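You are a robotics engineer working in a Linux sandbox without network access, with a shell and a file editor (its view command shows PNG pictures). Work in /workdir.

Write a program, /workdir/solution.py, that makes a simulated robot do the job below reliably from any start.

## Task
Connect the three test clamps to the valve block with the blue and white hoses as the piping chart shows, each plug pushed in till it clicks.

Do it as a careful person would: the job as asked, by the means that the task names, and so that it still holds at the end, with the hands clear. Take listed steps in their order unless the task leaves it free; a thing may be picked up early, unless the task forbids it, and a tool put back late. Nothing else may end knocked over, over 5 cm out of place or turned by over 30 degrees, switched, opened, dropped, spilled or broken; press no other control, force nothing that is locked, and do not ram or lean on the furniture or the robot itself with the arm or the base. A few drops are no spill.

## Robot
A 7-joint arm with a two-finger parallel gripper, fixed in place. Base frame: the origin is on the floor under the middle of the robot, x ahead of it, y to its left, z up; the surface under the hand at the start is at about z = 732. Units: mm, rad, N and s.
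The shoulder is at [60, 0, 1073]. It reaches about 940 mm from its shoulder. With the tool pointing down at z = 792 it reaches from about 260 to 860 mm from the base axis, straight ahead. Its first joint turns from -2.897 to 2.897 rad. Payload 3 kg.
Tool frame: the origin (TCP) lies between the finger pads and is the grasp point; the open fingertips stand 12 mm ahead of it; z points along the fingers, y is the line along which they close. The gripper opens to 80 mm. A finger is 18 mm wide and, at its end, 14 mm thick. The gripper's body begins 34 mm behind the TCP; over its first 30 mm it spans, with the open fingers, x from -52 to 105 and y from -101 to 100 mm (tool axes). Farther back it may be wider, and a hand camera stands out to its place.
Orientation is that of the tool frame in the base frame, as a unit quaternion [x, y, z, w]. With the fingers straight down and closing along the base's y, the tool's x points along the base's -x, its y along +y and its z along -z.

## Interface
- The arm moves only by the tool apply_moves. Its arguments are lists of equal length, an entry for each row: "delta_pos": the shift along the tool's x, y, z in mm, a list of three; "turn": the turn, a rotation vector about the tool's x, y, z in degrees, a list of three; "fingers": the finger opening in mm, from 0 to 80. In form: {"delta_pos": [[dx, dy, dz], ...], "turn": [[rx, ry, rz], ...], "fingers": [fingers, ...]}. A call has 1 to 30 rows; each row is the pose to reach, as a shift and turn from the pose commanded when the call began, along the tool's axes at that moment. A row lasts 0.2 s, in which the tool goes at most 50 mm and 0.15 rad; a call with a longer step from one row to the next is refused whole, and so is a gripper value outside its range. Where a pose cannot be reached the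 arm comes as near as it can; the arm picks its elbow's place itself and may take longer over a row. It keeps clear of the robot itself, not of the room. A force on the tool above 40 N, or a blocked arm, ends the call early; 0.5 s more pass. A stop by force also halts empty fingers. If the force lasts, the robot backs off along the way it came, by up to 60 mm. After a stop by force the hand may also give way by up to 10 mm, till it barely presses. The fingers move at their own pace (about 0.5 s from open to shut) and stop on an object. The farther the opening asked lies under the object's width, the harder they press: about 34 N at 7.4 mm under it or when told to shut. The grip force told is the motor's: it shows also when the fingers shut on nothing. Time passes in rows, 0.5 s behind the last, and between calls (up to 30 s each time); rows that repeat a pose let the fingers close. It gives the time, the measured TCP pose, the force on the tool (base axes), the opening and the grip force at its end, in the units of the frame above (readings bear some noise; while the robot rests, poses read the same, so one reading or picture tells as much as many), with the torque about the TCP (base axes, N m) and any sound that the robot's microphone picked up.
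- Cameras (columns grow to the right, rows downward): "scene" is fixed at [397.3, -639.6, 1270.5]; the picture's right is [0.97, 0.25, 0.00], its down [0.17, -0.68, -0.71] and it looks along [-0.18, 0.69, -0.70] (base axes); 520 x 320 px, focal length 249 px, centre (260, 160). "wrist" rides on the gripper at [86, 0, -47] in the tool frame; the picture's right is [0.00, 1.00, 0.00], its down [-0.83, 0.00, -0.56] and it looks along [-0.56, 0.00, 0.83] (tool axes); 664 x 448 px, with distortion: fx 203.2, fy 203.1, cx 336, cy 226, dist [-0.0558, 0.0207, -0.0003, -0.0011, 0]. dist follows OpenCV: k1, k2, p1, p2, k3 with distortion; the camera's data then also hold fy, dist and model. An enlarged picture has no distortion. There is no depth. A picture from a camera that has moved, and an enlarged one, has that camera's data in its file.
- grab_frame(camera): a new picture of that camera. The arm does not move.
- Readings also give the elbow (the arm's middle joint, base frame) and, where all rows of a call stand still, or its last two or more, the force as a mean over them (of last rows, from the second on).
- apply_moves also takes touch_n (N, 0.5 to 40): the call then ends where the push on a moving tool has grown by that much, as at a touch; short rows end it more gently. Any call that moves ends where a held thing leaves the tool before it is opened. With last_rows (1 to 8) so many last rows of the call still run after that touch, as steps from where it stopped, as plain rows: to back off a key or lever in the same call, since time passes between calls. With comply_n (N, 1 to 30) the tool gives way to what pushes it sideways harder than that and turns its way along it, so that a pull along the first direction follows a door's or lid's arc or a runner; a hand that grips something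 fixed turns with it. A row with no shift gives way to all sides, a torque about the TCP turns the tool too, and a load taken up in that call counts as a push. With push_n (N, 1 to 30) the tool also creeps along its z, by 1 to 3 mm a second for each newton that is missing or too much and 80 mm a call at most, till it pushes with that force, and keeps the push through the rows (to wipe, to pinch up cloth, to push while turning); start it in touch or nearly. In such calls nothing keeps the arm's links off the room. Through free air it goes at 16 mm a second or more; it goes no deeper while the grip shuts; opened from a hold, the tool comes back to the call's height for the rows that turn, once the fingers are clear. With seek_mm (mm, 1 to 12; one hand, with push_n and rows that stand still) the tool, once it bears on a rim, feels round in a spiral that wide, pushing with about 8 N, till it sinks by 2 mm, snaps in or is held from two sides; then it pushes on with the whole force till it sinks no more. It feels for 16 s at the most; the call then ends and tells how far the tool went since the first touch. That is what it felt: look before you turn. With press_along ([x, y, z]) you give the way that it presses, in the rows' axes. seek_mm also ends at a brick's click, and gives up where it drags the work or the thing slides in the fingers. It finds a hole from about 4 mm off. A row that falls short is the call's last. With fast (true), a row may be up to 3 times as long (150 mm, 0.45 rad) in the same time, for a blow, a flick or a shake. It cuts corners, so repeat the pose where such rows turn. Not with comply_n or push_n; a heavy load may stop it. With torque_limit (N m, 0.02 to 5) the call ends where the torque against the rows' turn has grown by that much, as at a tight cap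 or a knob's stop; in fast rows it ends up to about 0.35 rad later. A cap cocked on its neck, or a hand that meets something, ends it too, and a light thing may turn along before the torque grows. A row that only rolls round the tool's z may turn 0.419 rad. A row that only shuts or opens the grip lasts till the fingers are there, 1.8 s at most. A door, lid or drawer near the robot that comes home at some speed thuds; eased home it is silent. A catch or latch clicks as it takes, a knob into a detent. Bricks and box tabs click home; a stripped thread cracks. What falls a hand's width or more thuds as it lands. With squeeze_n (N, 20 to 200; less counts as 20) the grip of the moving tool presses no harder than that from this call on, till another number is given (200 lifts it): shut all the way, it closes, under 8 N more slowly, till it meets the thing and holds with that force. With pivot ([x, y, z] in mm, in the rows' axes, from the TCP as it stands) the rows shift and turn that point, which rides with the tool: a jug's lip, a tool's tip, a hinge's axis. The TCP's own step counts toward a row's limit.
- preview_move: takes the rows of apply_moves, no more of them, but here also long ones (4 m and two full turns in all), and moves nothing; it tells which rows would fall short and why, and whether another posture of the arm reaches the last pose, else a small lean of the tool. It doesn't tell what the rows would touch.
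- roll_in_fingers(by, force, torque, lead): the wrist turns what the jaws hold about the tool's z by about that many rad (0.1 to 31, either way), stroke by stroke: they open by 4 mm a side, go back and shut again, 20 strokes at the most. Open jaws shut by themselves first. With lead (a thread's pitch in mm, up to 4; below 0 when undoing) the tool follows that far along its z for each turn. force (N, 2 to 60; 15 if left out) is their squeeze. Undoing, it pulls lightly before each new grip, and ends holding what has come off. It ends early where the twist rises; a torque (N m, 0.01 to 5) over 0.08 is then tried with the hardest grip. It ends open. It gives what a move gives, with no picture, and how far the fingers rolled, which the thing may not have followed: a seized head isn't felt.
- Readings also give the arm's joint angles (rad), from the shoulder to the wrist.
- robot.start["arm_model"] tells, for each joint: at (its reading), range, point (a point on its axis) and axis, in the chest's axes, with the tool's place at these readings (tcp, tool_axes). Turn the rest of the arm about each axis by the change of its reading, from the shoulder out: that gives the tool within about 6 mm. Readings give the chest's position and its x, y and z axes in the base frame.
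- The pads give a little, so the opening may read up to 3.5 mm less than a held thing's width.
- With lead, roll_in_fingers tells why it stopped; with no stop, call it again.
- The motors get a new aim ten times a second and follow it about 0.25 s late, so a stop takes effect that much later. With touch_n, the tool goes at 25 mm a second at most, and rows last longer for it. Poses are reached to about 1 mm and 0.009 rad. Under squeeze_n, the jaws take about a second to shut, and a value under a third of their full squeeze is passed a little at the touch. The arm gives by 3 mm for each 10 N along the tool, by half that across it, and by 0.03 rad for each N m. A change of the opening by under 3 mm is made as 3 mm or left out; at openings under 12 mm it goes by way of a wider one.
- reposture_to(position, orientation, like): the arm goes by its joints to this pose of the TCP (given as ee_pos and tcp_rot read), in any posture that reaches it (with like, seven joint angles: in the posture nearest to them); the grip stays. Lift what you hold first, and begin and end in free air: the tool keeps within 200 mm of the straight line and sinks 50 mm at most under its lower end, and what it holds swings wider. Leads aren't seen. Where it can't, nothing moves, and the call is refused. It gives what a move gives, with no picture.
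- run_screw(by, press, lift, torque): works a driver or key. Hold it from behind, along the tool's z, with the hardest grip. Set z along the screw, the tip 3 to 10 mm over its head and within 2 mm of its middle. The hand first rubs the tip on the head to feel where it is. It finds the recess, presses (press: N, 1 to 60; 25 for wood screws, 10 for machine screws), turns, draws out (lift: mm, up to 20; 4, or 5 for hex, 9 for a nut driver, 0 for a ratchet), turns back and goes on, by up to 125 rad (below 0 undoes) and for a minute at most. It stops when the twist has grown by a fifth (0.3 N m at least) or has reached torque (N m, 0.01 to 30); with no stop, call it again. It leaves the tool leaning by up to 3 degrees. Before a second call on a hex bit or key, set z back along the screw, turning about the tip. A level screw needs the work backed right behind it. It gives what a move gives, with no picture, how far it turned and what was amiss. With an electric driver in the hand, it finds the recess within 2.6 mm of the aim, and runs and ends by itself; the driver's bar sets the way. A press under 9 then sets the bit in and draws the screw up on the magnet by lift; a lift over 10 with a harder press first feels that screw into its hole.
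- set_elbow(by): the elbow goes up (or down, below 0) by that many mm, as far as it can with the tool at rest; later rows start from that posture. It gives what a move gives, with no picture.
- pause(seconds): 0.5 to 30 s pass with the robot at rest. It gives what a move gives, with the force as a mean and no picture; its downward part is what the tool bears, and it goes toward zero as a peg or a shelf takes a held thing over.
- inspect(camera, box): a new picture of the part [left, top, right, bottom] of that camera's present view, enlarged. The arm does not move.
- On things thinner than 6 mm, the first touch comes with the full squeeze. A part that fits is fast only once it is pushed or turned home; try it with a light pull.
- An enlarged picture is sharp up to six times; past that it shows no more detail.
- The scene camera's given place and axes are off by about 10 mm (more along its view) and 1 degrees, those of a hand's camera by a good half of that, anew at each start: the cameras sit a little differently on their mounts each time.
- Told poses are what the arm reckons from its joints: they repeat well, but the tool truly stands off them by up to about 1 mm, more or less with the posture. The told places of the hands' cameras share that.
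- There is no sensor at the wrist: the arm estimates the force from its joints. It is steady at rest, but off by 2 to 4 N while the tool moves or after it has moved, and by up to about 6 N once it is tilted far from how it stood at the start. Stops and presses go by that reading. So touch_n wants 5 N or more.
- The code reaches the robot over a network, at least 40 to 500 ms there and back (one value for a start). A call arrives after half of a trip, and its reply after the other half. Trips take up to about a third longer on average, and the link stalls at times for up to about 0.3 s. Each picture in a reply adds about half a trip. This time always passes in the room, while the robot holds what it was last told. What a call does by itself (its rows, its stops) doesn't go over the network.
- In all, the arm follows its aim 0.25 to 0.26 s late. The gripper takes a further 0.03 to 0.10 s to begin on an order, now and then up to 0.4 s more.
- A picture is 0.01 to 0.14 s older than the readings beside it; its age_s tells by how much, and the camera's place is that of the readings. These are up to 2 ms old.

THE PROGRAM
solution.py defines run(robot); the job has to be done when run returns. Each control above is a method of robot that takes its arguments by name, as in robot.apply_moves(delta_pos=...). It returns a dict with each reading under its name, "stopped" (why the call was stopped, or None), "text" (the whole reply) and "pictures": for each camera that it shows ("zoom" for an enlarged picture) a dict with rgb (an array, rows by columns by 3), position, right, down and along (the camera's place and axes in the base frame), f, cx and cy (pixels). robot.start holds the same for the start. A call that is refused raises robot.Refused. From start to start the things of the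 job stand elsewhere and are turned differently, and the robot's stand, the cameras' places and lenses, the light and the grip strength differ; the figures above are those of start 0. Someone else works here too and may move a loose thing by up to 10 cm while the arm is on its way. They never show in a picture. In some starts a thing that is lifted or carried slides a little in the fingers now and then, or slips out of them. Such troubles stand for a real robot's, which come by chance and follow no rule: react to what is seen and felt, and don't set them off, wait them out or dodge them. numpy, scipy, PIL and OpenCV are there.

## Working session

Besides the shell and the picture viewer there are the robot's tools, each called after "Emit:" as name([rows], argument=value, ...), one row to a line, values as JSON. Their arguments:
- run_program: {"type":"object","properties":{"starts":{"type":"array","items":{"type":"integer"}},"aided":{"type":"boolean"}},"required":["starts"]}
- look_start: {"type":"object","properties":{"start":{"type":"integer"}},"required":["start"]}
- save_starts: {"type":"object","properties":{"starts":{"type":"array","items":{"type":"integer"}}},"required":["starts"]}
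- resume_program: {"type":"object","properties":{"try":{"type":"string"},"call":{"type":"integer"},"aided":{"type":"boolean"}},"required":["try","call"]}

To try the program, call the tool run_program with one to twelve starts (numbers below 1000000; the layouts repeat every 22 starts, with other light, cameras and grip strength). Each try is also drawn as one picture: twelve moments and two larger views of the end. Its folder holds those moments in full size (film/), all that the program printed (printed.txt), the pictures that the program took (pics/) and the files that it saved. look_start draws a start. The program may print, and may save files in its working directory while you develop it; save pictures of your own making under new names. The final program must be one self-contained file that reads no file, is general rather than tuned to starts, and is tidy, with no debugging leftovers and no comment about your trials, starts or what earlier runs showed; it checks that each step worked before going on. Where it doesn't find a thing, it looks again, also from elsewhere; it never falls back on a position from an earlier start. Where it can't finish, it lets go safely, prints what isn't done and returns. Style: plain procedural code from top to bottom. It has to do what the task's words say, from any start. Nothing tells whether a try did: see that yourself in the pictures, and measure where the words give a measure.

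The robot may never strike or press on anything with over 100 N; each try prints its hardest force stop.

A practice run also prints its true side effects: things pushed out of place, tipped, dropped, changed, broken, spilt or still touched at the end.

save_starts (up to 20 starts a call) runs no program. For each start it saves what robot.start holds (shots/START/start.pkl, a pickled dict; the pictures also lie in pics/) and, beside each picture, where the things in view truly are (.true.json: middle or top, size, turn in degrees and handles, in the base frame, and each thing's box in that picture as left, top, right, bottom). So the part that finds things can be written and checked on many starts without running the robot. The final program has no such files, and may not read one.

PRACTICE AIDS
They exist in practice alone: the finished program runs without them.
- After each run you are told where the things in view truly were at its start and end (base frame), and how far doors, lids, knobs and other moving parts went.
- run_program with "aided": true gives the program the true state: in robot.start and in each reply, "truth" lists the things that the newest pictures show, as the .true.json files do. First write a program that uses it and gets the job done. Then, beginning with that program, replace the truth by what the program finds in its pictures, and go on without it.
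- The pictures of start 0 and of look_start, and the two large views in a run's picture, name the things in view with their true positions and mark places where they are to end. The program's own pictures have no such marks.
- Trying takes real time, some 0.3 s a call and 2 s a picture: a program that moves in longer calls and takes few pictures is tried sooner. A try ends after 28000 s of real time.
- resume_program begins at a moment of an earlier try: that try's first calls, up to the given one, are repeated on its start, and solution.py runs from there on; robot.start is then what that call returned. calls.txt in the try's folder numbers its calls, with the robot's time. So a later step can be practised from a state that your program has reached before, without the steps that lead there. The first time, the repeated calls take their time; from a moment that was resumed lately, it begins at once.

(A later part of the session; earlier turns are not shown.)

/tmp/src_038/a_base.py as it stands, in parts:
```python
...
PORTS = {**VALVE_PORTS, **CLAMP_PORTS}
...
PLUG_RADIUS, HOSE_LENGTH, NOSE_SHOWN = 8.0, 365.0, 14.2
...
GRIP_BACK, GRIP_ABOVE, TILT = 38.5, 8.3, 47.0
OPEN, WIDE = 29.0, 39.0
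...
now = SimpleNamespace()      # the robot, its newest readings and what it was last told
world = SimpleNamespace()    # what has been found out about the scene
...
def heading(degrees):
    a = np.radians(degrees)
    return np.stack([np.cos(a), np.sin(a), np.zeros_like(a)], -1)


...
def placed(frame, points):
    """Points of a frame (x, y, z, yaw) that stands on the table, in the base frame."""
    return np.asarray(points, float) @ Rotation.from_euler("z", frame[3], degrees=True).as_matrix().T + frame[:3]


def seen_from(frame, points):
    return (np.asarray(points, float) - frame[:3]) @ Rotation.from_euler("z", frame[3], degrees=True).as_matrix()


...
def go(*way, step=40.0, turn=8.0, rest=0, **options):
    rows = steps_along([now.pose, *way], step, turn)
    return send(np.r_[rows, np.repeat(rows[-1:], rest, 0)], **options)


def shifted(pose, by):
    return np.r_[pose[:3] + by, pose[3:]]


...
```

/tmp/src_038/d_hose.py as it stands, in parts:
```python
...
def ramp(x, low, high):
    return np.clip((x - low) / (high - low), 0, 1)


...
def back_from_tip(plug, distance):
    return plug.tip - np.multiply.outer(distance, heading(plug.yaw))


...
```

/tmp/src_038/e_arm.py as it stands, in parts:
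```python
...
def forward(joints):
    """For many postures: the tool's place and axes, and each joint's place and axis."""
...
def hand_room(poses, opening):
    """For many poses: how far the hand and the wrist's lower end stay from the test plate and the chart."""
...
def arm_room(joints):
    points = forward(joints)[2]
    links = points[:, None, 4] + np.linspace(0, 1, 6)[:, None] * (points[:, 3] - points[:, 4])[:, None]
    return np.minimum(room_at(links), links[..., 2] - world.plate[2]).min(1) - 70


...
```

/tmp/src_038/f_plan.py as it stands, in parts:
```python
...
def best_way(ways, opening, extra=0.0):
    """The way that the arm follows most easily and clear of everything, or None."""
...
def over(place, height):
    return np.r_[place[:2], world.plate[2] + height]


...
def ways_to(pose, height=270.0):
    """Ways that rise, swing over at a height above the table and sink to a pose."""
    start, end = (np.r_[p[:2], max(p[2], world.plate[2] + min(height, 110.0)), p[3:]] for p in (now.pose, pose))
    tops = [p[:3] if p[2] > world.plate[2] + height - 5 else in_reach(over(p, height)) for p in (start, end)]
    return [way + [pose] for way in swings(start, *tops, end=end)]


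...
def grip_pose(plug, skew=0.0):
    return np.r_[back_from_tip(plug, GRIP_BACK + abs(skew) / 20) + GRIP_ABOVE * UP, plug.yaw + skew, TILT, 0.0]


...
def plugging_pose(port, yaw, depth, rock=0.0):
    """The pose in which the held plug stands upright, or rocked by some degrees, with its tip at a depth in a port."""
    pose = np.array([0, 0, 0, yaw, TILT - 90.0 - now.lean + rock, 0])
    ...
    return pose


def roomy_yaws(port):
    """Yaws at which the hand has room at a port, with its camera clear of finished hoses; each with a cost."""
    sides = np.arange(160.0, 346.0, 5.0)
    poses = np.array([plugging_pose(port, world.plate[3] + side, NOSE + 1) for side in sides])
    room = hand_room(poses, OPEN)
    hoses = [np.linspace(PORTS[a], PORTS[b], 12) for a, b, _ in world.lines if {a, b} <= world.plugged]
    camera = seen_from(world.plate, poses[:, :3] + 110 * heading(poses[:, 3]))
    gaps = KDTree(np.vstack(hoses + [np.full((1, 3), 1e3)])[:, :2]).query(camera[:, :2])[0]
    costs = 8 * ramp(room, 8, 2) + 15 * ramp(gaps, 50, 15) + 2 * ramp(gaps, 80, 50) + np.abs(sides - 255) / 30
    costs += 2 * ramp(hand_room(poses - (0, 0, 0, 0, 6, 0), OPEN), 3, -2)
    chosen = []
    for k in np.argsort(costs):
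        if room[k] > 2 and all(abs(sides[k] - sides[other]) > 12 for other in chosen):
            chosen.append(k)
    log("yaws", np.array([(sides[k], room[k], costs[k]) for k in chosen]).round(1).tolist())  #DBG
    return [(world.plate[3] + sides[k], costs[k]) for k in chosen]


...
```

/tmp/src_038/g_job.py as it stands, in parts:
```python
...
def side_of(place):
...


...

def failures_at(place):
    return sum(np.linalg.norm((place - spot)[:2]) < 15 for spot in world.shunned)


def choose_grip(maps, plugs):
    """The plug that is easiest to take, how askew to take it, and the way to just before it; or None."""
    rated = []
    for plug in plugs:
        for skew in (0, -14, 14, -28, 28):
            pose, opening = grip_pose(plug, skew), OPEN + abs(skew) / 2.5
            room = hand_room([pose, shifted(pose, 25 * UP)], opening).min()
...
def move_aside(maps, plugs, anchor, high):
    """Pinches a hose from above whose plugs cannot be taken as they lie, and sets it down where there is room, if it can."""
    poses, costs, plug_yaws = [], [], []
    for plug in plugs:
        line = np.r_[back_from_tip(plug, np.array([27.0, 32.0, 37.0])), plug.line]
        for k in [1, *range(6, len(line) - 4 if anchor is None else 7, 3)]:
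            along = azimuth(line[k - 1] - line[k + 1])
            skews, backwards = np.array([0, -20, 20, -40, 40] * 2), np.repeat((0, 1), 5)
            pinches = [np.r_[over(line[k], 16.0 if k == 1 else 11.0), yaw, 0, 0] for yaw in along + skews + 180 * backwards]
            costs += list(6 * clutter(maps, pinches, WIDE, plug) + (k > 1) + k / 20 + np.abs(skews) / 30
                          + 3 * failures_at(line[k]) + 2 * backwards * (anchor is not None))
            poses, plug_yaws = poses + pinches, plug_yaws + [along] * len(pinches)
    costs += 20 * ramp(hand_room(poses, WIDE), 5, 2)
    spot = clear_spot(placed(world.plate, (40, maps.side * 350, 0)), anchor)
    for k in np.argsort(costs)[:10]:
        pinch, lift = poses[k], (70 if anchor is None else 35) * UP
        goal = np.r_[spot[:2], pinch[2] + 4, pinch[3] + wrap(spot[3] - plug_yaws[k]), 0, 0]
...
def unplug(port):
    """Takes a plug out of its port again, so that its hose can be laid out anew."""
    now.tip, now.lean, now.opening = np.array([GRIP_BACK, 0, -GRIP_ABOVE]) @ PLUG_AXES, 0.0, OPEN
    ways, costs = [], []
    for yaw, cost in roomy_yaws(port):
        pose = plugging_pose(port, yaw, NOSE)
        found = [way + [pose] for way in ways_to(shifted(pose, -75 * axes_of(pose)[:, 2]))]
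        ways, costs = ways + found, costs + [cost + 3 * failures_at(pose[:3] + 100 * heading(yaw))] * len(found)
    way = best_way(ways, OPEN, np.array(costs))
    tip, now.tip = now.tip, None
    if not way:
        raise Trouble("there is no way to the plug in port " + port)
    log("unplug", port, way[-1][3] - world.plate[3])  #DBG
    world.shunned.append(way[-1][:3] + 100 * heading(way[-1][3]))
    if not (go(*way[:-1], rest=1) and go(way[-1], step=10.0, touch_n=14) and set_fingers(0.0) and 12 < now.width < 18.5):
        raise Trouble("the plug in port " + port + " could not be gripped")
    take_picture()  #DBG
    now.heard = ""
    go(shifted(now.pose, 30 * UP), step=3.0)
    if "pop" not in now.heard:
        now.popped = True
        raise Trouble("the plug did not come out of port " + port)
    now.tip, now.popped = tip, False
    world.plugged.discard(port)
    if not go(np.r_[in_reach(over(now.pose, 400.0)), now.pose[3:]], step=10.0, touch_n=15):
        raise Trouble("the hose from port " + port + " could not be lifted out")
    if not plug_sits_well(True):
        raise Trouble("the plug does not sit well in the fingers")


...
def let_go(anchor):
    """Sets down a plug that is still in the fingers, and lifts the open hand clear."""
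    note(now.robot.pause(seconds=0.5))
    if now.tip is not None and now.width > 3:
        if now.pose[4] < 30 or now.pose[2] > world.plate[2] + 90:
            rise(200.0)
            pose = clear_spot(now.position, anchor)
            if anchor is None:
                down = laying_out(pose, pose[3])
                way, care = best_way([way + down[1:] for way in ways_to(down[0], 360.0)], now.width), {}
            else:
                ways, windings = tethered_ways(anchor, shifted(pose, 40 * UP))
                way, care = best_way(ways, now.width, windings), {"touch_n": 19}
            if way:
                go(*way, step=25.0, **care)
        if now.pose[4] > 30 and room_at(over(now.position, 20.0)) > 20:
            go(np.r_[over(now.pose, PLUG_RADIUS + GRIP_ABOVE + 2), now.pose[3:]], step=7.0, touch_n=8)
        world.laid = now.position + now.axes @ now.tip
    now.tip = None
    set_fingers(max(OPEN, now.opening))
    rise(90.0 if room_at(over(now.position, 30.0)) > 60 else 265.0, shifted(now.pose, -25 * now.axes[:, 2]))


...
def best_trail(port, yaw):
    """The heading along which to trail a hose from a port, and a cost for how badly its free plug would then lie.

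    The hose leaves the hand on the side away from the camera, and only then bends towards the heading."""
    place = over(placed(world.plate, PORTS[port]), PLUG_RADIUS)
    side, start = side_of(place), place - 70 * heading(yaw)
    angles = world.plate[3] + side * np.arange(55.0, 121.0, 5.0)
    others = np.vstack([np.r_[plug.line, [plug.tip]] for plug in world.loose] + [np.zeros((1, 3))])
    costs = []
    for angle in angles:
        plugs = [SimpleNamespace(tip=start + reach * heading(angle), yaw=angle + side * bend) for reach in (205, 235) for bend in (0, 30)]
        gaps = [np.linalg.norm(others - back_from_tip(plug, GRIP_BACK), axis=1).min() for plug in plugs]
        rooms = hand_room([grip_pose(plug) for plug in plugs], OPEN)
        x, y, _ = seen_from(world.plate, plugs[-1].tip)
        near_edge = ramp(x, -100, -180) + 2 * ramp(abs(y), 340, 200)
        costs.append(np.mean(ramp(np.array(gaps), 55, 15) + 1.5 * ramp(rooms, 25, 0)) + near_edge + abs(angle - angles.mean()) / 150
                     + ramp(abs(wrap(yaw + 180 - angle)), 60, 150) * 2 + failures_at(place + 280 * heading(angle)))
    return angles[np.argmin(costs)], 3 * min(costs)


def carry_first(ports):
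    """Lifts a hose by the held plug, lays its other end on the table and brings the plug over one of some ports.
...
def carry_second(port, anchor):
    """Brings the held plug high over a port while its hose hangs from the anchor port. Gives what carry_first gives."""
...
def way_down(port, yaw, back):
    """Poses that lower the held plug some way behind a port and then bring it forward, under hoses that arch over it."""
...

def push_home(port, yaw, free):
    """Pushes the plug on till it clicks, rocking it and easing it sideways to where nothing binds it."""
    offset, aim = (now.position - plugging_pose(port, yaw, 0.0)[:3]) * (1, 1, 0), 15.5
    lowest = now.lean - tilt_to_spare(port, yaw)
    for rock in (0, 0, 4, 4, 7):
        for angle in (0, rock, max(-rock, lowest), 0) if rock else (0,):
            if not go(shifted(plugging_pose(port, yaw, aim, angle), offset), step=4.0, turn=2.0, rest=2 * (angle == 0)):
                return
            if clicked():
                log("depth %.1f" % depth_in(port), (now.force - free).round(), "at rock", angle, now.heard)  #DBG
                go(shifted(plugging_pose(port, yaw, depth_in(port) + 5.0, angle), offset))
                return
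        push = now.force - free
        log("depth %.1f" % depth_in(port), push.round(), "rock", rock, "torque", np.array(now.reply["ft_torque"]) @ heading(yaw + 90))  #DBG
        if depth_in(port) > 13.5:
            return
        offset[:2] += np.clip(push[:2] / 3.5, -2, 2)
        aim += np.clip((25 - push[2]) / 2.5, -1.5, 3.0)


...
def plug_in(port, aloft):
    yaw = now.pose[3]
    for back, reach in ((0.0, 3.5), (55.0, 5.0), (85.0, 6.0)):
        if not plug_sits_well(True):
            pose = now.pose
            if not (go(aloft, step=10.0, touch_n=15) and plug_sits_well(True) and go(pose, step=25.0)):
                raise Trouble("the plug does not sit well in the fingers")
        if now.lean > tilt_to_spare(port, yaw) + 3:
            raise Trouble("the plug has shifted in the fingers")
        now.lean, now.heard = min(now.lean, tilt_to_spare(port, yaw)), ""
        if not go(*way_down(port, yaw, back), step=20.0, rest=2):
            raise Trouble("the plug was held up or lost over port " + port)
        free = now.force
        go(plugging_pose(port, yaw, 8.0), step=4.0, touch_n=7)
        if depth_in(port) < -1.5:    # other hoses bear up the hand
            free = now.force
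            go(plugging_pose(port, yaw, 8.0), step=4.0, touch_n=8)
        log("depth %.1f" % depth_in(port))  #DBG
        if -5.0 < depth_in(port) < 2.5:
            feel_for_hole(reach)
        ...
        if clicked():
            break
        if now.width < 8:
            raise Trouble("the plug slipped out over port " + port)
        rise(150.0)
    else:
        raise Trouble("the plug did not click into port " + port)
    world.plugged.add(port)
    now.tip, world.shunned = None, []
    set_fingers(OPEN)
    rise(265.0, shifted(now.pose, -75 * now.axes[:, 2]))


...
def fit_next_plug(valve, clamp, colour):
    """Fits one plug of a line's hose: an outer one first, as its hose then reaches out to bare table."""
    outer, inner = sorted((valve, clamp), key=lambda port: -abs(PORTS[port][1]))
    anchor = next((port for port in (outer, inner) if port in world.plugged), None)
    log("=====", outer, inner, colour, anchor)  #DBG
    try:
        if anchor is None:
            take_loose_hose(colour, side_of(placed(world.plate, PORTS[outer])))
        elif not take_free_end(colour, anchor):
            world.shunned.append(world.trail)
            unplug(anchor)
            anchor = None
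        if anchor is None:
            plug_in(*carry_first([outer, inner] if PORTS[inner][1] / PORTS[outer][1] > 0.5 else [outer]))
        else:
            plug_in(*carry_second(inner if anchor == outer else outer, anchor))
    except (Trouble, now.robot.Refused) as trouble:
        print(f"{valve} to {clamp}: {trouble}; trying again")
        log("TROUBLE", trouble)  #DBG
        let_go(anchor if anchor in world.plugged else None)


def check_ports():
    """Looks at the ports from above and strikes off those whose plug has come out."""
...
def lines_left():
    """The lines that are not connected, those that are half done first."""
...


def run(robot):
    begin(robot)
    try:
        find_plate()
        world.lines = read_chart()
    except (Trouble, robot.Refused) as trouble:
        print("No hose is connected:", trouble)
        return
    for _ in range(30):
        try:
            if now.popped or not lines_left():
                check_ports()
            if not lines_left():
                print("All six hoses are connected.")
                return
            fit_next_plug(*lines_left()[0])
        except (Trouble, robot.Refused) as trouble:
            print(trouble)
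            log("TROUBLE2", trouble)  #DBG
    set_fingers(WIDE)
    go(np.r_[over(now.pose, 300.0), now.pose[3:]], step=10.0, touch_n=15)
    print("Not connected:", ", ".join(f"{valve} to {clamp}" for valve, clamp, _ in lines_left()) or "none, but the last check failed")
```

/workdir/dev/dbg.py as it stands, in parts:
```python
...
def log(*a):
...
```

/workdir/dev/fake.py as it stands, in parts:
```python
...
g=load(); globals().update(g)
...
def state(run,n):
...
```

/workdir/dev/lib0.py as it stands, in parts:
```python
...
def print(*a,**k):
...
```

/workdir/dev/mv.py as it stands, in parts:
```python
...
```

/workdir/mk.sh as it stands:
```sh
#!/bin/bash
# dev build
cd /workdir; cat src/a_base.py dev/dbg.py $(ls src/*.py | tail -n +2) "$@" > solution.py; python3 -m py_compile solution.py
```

```bash
cd /workdir; R=runs/040_start226; python3 dev/mv.py v/a.png 4 0.7 $R/v00[2-9].pkl; grep send $R/log.txt | sed 's/  */ /g' | grep -o "F \[[^]]*\]" | tr '\n' ' '
```

```text
F [ 0.84 -1.03 0.14] F [ 1.09 -0.58 0.35] F [ 0.34 -0.73 0.67] F [ 0.2 -1.39 -0.51] F [ 0.28 -1.14 0.16] F [-3.35 -0.13 14.22] F [-0.15 -0.88 0.76] F [ 0.42 -0.99 -0.81] 
```

View /workdir/v/a.png

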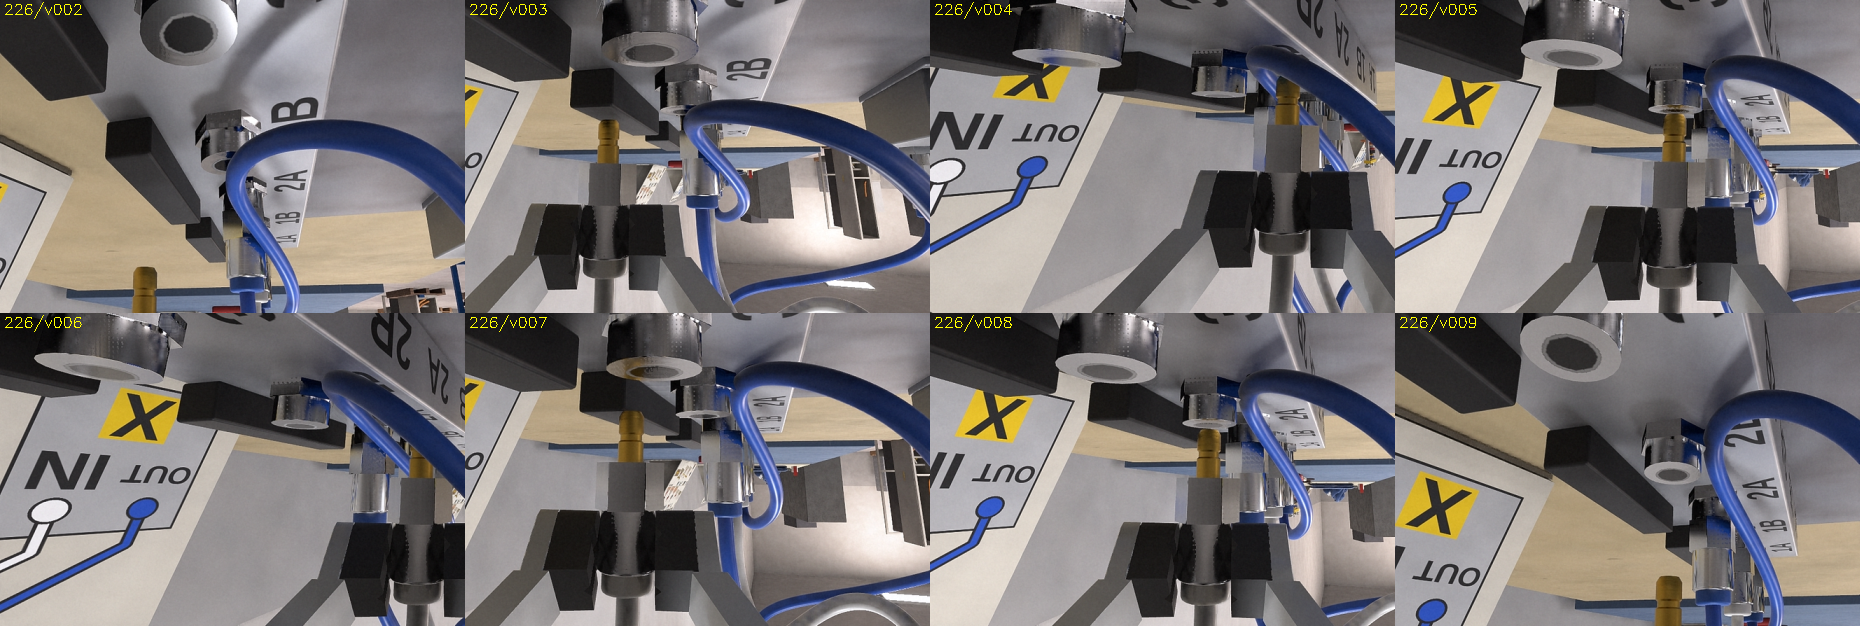

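```bash
cd /workdir; cat > /tmp/q.py <<'E'
exec(open('dev/fake.py').read())
import glob,re
state('038_start226',76)
q=np.array([[2.49,-1.44,-2.05,1.94,-2.55,0.53,-1.87]])
print(seen_from(world.plate,forward(q)[2][0]).round(), arm_room(q))
for f in sorted(glob.glob('runs/03[48]*/log.txt')):
    n=0; o=[]
    for l in open(f):
        if l.startswith('picture'): n=int(l.split()[1])
        if l.startswith('send'):
            qq=np.array(re.findall(r' q \[([^]]*)\]',l)[0].split(),float)
            if abs(qq[2])>1.4: o.append((n,qq[2]))
    d={}
    for n,v in o: d[n]=max(d.get(n,0),abs(v))
    if d: print(f[5:17],' '.join('%d:%.1f'%x for x in d.items()))
E
python3 /tmp/q.py; grep -l "blocked" runs/0[2-4]*/log.txt
```

```text
[[-395.  -50.  353.]
 [-395.  -50.  353.]
 [-146. -241.  394.]
 [ -98. -186.  356.]
 [  82.  111.  171.]
 [  82.  111.  171.]
 [ 103.  237.  117.]] [14.93]
034_start121 172:2.9
034_start124 28:2.0
038_start224 33:2.0
038_start226 32:1.7 73:1.5 74:2.1 75:2.1 76:2.0 97:2.4 98:2.4 99:2.3 100:2.3
038_start230 47:2.2
038_start239 59:2.1
038_start240 57:2.2
038_start241 34:2.2
runs/038_start226/log.txt
```

```bash
cd /workdir; cat > /tmp/q.py <<'E'
exec(open('dev/fake.py').read())
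import glob,re
for f in sorted(glob.glob('runs/03[48]*/log.txt')):
    n=0; o=[]; state(f[5:17],10); Q=[]; N=[]
    for l in open(f):
        if l.startswith('picture'): n=int(l.split()[1])
        if l.startswith('send') and n>6:
            Q.append(np.array(re.findall(r' q \[([^]]*)\]',l)[0].split(),float)); N.append(n)
    r=arm_room(np.array([q for q in Q])) ; k=np.argsort(r)[:1]
    print(f[14:17],[(N[i],round(r[i]),Q[i][2]) for i in k],end=' ')
E
python3 /tmp/q.py; echo; for x in "224 33" "230 47" "241 34" "239 59" "240 57"; do set -- $x; echo "-- $x"; awk "/^picture $2\$/,/^picture $(($2+1))\$/" runs/038_start$1/log.txt | grep -E "^send|^way|^elbow|^no way|=====|TROUB" | tail -5 | sed 's/  */ /g; s/err.* q / q /' | cut -c1-150; done
```

```text
121 [(172, 47, np.float64(2.63))] 122 [(19, 84, np.float64(0.0))] 123 [(126, 76, np.float64(0.31))] 124 [(68, 95, np.float64(0.13))] 125 [(44, 96, np.float64(-0.03))] 126 [(18, 89, np.float64(-0.11))] 127 [(143, 88, np.float64(0.13))] 128 [(25, 85, np.float64(0.61))] 221 [(29, 77, np.float64(0.41))] 222 [(28, 83, np.float64(0.23))] 223 [(59, 87, np.float64(-0.04))] 224 [(86, 96, np.float64(-0.03))] 226 [(76, 45, np.float64(-2.05))] 229 [(87, 79, np.float64(0.36))] 230 [(63, 72, np.float64(0.25))] 231 [(42, 97, np.float64(0.26))] 233 [(82, 74, np.float64(0.09))] 239 [(51, 89, np.float64(0.49))] 240 [(48, 76, np.float64(0.31))] 241 [(58, 77, np.float64(-0.12))] 
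-- 224 33
send 3 t 343.2 to [ 335.6 181.4 806.6 -109.9 -43. 0. ]  q [ 2.33 -0.3 -1.97 2.83 2.29 0.41 -3.21] 
send 22 t 352.1 to [ 318.03 133.31 985.99 -109.9 -43. 0. ]  q [ 1.45 -1.14 -0.99 2.85 2.28 -0.56 -3.2 ] 
===== X OUT 2A blue X OUT
no way miss 2.3836818474349766 []
elbow 358.1 [0.54 0.16 0.01 1.69 0.2 1.62 0.53] [ 0.09 0.21 -0.41] None
-- 230 47
send 22 t 439.4 to [193.85 459.98 984.88 -69.99 -43.15 0. ]  q [-0.64 0.63 1.67 2.75 -0.48 -0. -0.54] 
===== X OUT 2A blue X OUT
way 0 of 24 cost 11.9 step 0.20 margin 0.28 ends [-1.16 -0.59 2.21 1.26 0.52 1.68 0.32]
send 17 t 443.6 to [ 184.71 639.33 1138.29 -134.99 10.59 0. ]  q [-1.16 -0.59 2.21 1.27 0.52 1.68 0.33] 
elbow 448.4 [1.29 0.42 0.08 1.3 0.07 1.58 0.58] [-1.01 -0.23 -0.29] None
-- 241 34
send 22 t 427.4 to [291.01 421.95 985.69 -79.41 -42. 0. ]  q [-0.86 0.65 1.68 2.73 -0.41 0.07 -0.64] 
===== X OUT 2A blue X OUT
way 0 of 24 cost 11.8 step 0.21 margin 0.30 ends [-1.3 -0.6 2.2 1.26 0.5 1.7 0.17]
send 17 t 431.7 to [ 275.32 610.89 1138.45 -134.41 11.03 0. ]  q [-1.31 -0.59 2.21 1.26 0.5 1.7 0.17] 
elbow 436.6 [1.16 0.43 0.07 1.28 0.05 1.61 0.42] [-0.32 0.01 0.05] None
-- 239 59
send 3 t 632.0 to [ 384.3 187.5 809.3 -115.08 -43. 0. ]  q [ 0.28 0.15 0.15 2.76 2.23 0.57 -2.89] 
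send 22 t 642.2 to [ 362.64 140.96 985.34 -115.08 -43. 0. ]  q [-1.65 0.99 2.11 2.76 2.24 -0.46 -3.11] 
===== X IN 2B white X IN
no way miss 2.575781326668246 []
elbow 648.1 [0.53 0.35 0.06 1.43 0.18 1.67 0.58] [-0. -0.17 0.4 ] None
-- 240 57
===== Z OUT 3A blue None
way 6 of 24 cost 23.4 step 0.14 margin 0.02 ends [ 2.84 -0.83 -1.76 1.28 -0.76 1.95 0.16]
send 30 t 735.2 to [ 593.24 294.31 1129.01 -134.96 18.86 0. ]  q [ 2.83 -0.82 -1.76 1.29 -0.76 1.94 0.15] 
send 2 t 736.3 to [ 593.24 294.31 1129.01 -134.96 18.86 0. ]  q [ 2.83 -0.83 -1.76 1.29 -0.76 1.94 0.15] 
elbow 740.9 [ 0.52 0.39 0.02 1.34 -0.09 1.73 -0.25] [-0.14 0.19 0.09] None
```

```bash
cd /workdir; python3 - <<'E'
def sub(p,*pairs):
    s=open(p).read()
    for a,b in pairs:
        assert s.count(a)==1,(p,a,s.count(a))
        s=s.replace(a,b)
    open(p,'w').write(s)
sub('src/e_arm.py',("world.plate[2]).min(1) - 70","world.plate[2]).min(1) - 105"))
sub('src/f_plan.py',
("def roomy_yaws(port):",'''def failures_at(place):
    return sum(np.linalg.norm((place - spot)[:2]) < 15 for spot in world.shunned)


def approach_mark(port, yaw):
    """The place under which failures at a port with the hand at about a yaw are counted."""
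    return placed(world.plate, PORTS[port]) + 40 * heading(yaw)


def roomy_yaws(port):'''),
("    chosen = []\n","    costs += [3 * failures_at(approach_mark(port, yaw)) for yaw in poses[:, 3]]\n    chosen = []\n"))
sub('src/g_job.py',
('''def failures_at(place):
    return sum(np.linalg.norm((place - spot)[:2]) < 15 for spot in world.shunned)


''',''),
("16.0 if k == 1 else 11.0","16.0 if k == 1 else 13.0"),
("[cost + 3 * failures_at(pose[:3] + 100 * heading(yaw))] * len(found)","[cost] * len(found)"),
("world.shunned.append(way[-1][:3] + 100 * heading(way[-1][3]))","world.shunned.append(approach_mark(port, way[-1][3]))"),
("1.5 * ramp(rooms, 25, 0)","3 * ramp(rooms, 25, 0)"),
('''                way, care = best_way([way + down[1:] for way in ways_to(down[0], 360.0)], now.width), {}
''','''                way, care = best_way([way + down[1:] + [pose] for way in ways_to(down[0], 360.0)], now.width), {}
'''),
("way, care = best_way(ways, now.width, windings), {\"touch_n\": 19}","way, care = best_way([way + [pose] for way in ways], now.width, windings), {\"touch_n\": 19}"),
("go(*way, step=25.0, **care)","go(*way[:-1], step=25.0, **care)"),
("def push_home(",'''def wipe(port, yaw, across):
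    """Draws the held plug's tip to and fro just over a port, which pushes off a hose that has sunk onto it."""
    middle = plugging_pose(port, yaw, -2.5)
    outward = np.sign(PORTS[port][0]) * heading(world.plate[3] + across)
    ends = [shifted(middle, reach * outward) for reach in (20, -22)]
    go(middle, step=4.0, touch_n=7)
    for end in ends:
        if hand_room([end], 15.0)[0] > 1:
            go(end, step=6.0, touch_n=7)
    return go(plugging_pose(port, yaw, -6.0), step=10.0, rest=2)


def push_home('''),
("    for back, reach in ((0.0, 3.5), (55.0, 5.0), (85.0, 6.0)):\n","    world.shunned.append(approach_mark(port, yaw))\n    for back, reach, across in ((0.0, 3.5, None), (55.0, 5.0, 0), (85.0, 6.0, 90)):\n"),
("        if not go(*way_down(port, yaw, back), step=20.0, rest=2):\n","        if not (go(*way_down(port, yaw, back), step=20.0, rest=2) and (across is None or wipe(port, yaw, across))):\n"),
("    now.tip, world.shunned = None, []\n","    now.tip = None\n"),
("            plug_in(*carry_second(inner if anchor == outer else outer, anchor))\n","            plug_in(*carry_second(inner if anchor == outer else outer, anchor))\n            world.shunned = []\n"),
('''    for _ in range(30):
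        try:
            if now.popped or not lines_left():
                check_ports()
            if not lines_left():
                print("All six hoses are connected.")
                return
            fit_next_plug(*lines_left()[0])
''','''    for _ in range(48):
        try:
            if lines_left():
                fit_next_plug(*lines_left()[0])
            if now.popped or not lines_left():
                check_ports()
            if not lines_left():
                print("All six hoses are connected.")
                return
'''),
)
E
grep -n "shunned" src/*.py | cut -c1-170; cat > dev/t24.py <<'E'
exec(open('dev/fake.py').read())
L=g['log']; g['log']=lambda *a: L(*a) if a[0]=='first' else None
for r,n,p in eval(sys.argv[1]):
    state(r,n); print(r,end=' '); carry_first(p)
E
python3 dev/t24.py "[(r,n,['Z OUT','3A']) for r,n in (('038_start224',57),('038_start233',67),('038_start239',87),('038_start229',63),('038_start240',54),('038_start230',69),('038_start231',68),('034_start122',60),('034_start124',57))]"
```

```text
src/f_plan.py:131:    return sum(np.linalg.norm((place - spot)[:2]) < 15 for spot in world.shunned)
src/g_job.py:12:    world.plugged, world.shunned, world.loose, world.lines = set(), [], [], []
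src/g_job.py:122:    world.shunned.append(plug.tip)
src/g_job.py:223:    world.shunned.append(pinch[:3])
src/g_job.py:255:    world.shunned.append(approach_mark(port, way[-1][3]))
src/g_job.py:475:    world.shunned.append(approach_mark(port, yaw))
src/g_job.py:522:            world.shunned.append(world.trail)
src/g_job.py:529:            world.shunned = []
038_start224 first 240.0 trail -75.0 3A
038_start233 first 240.0 trail -75.0 3A
038_start239 first 240.0 trail -65.0 3A
038_start229 first 240.0 trail -70.0 3A
038_start240 first 205.0 trail -85.0 Z OUT
038_start230 first 205.0 trail -55.0 Z OUT
038_start231 first 205.0 trail -55.0 Z OUT
034_start122 first 240.0 trail -75.0 3A
034_start124 first 270.0 trail -90.0 Z OUT
```

```bash
cd /workdir; python3 - <<'E'
def sub(p,*pairs):
    s=open(p).read()
    for a,b in pairs:
        assert s.count(a)==1,(p,a,s.count(a))
        s=s.replace(a,b)
    open(p,'w').write(s)
sub('src/g_job.py',
("        plugs = [SimpleNamespace(tip=start + reach * heading(angle), yaw=angle + side * bend) for reach in (205, 235) for bend in (0, 30)]\n",
"""        spare = max(0, (place - start) @ heading(angle))
        plugs = [SimpleNamespace(tip=start + (reach + spare) * heading(angle), yaw=angle + side * bend)
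                 for reach in (205, 245) for bend in (0, 30)]
"""))
E
python3 dev/t24.py "[(r,n,['Z OUT','3A']) for r,n in (('038_start224',57),('038_start233',67),('038_start239',87),('038_start229',63),('038_start240',54),('038_start230',69),('038_start231',68),('034_start122',60),('034_start124',57))]"
cat > /tmp/q.py <<'E'
exec(open('dev/fake.py').read())
for r,n in (('038_start224',57),('038_start239',87)):
  state(r,n); port='3A'; yaw=world.plate[3]+240
  place = over(placed(world.plate, PORTS[port]), PLUG_RADIUS); side, start = side_of(place), place - 70 * heading(yaw)
  others = np.vstack([np.r_[plug.line, [plug.tip]] for plug in world.loose] + [np.zeros((1, 3))])
  print(seen_from(world.plate,world.chart[:3]),world.chart[3]-world.plate[3])
  for angle in world.plate[3] + side * np.arange(65.0, 111.0, 5.0):
    spare = max(0, (place - start) @ heading(angle))
    plugs = [SimpleNamespace(tip=start + (reach + spare) * heading(angle), yaw=angle + side * bend) for reach in (205, 245) for bend in (0, 30)]
    gaps = [np.linalg.norm(others - back_from_tip(plug, GRIP_BACK), axis=1).min() for plug in plugs]
    print(round(angle),seen_from(world.plate,plugs[0].tip)[:2].round(),np.round(gaps),hand_room([grip_pose(plug) for plug in plugs], OPEN).round())
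E
python3 /tmp/q.py
```

```text
038_start224 first 315.0 trail -85.0 Z OUT
038_start233 first 205.0 trail -90.0 Z OUT
038_start239 first 255.0 trail -90.0 3A
038_start229 first 315.0 trail -85.0 Z OUT
038_start240 first 205.0 trail -90.0 Z OUT
038_start230 first 205.0 trail -90.0 Z OUT
038_start231 first 205.0 trail -90.0 Z OUT
034_start122 first 330.0 trail -80.0 Z OUT
034_start124 first 285.0 trail -85.0 Z OUT
[214.28 -25.39  -0.  ] -8.076277452247073
-65 [ 206. -238.] [147. 166. 159. 179.] [-47. -88. -66. -80.]
-70 [ 188. -250.] [129. 149. 141. 161.] [-42. -82. -58. -82.]
-75 [ 168. -261.] [112. 131. 123. 143.] [-35. -65. -49. -59.]
-80 [ 147. -270.] [ 93. 113. 105. 125.] [-26. -55. -30. -40.]
-85 [ 125. -277.] [ 74.  94.  87. 106.] [-16. -45. -14. -20.]
-90 [ 102. -281.] [55. 75. 70. 89.] [ -6. -31.  -1.  -2.]
-95 [  79. -283.] [35. 55. 52. 72.] [ -6. -13.  13.  13.]
-100 [  55. -282.] [15. 35. 29. 48.] [-6. -5. 17. 18.]
-105 [  31. -279.] [ 7. 17.  6. 26.] [-6. -4. 12. 16.]
-110 [   8. -273.] [24. 13. 20. 11.] [-6. -2.  3. 16.]
[245.31   6.5   -0.  ] 7.88789680726366
-65 [ 206. -238.] [165. 185. 177. 197.] [  7. -29.  -3. -32.]
-70 [ 188. -250.] [148. 168. 159. 179.] [ 10. -18.   9. -19.]
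-75 [ 168. -261.] [130. 150. 141. 160.] [11. -4. 23. -3.]
-80 [ 147. -270.] [112. 131. 122. 141.] [ 0. -5. 15. 15.]
-85 [ 125. -277.] [ 93. 112. 102. 122.] [-3. -5. 16. 17.]
-90 [ 102. -281.] [ 73.  92.  83. 102.] [-6. -5. 18. 20.]
-95 [  79. -283.] [53. 72. 64. 83.] [-6. -5. 18. 21.]
-100 [  55. -282.] [33. 52. 48. 66.] [-6. -5. 17. 18.]
-105 [  31. -279.] [13. 31. 37. 51.] [-6. -4. 12. 16.]
-110 [   8. -273.] [10. 10. 29. 43.] [-6. -2.  3. 16.]
```

```bash
cd /workdir; ./mk.sh; rm -rf /tmp/src_041; cp -r src /tmp/src_041
```

```text
(no output)
```

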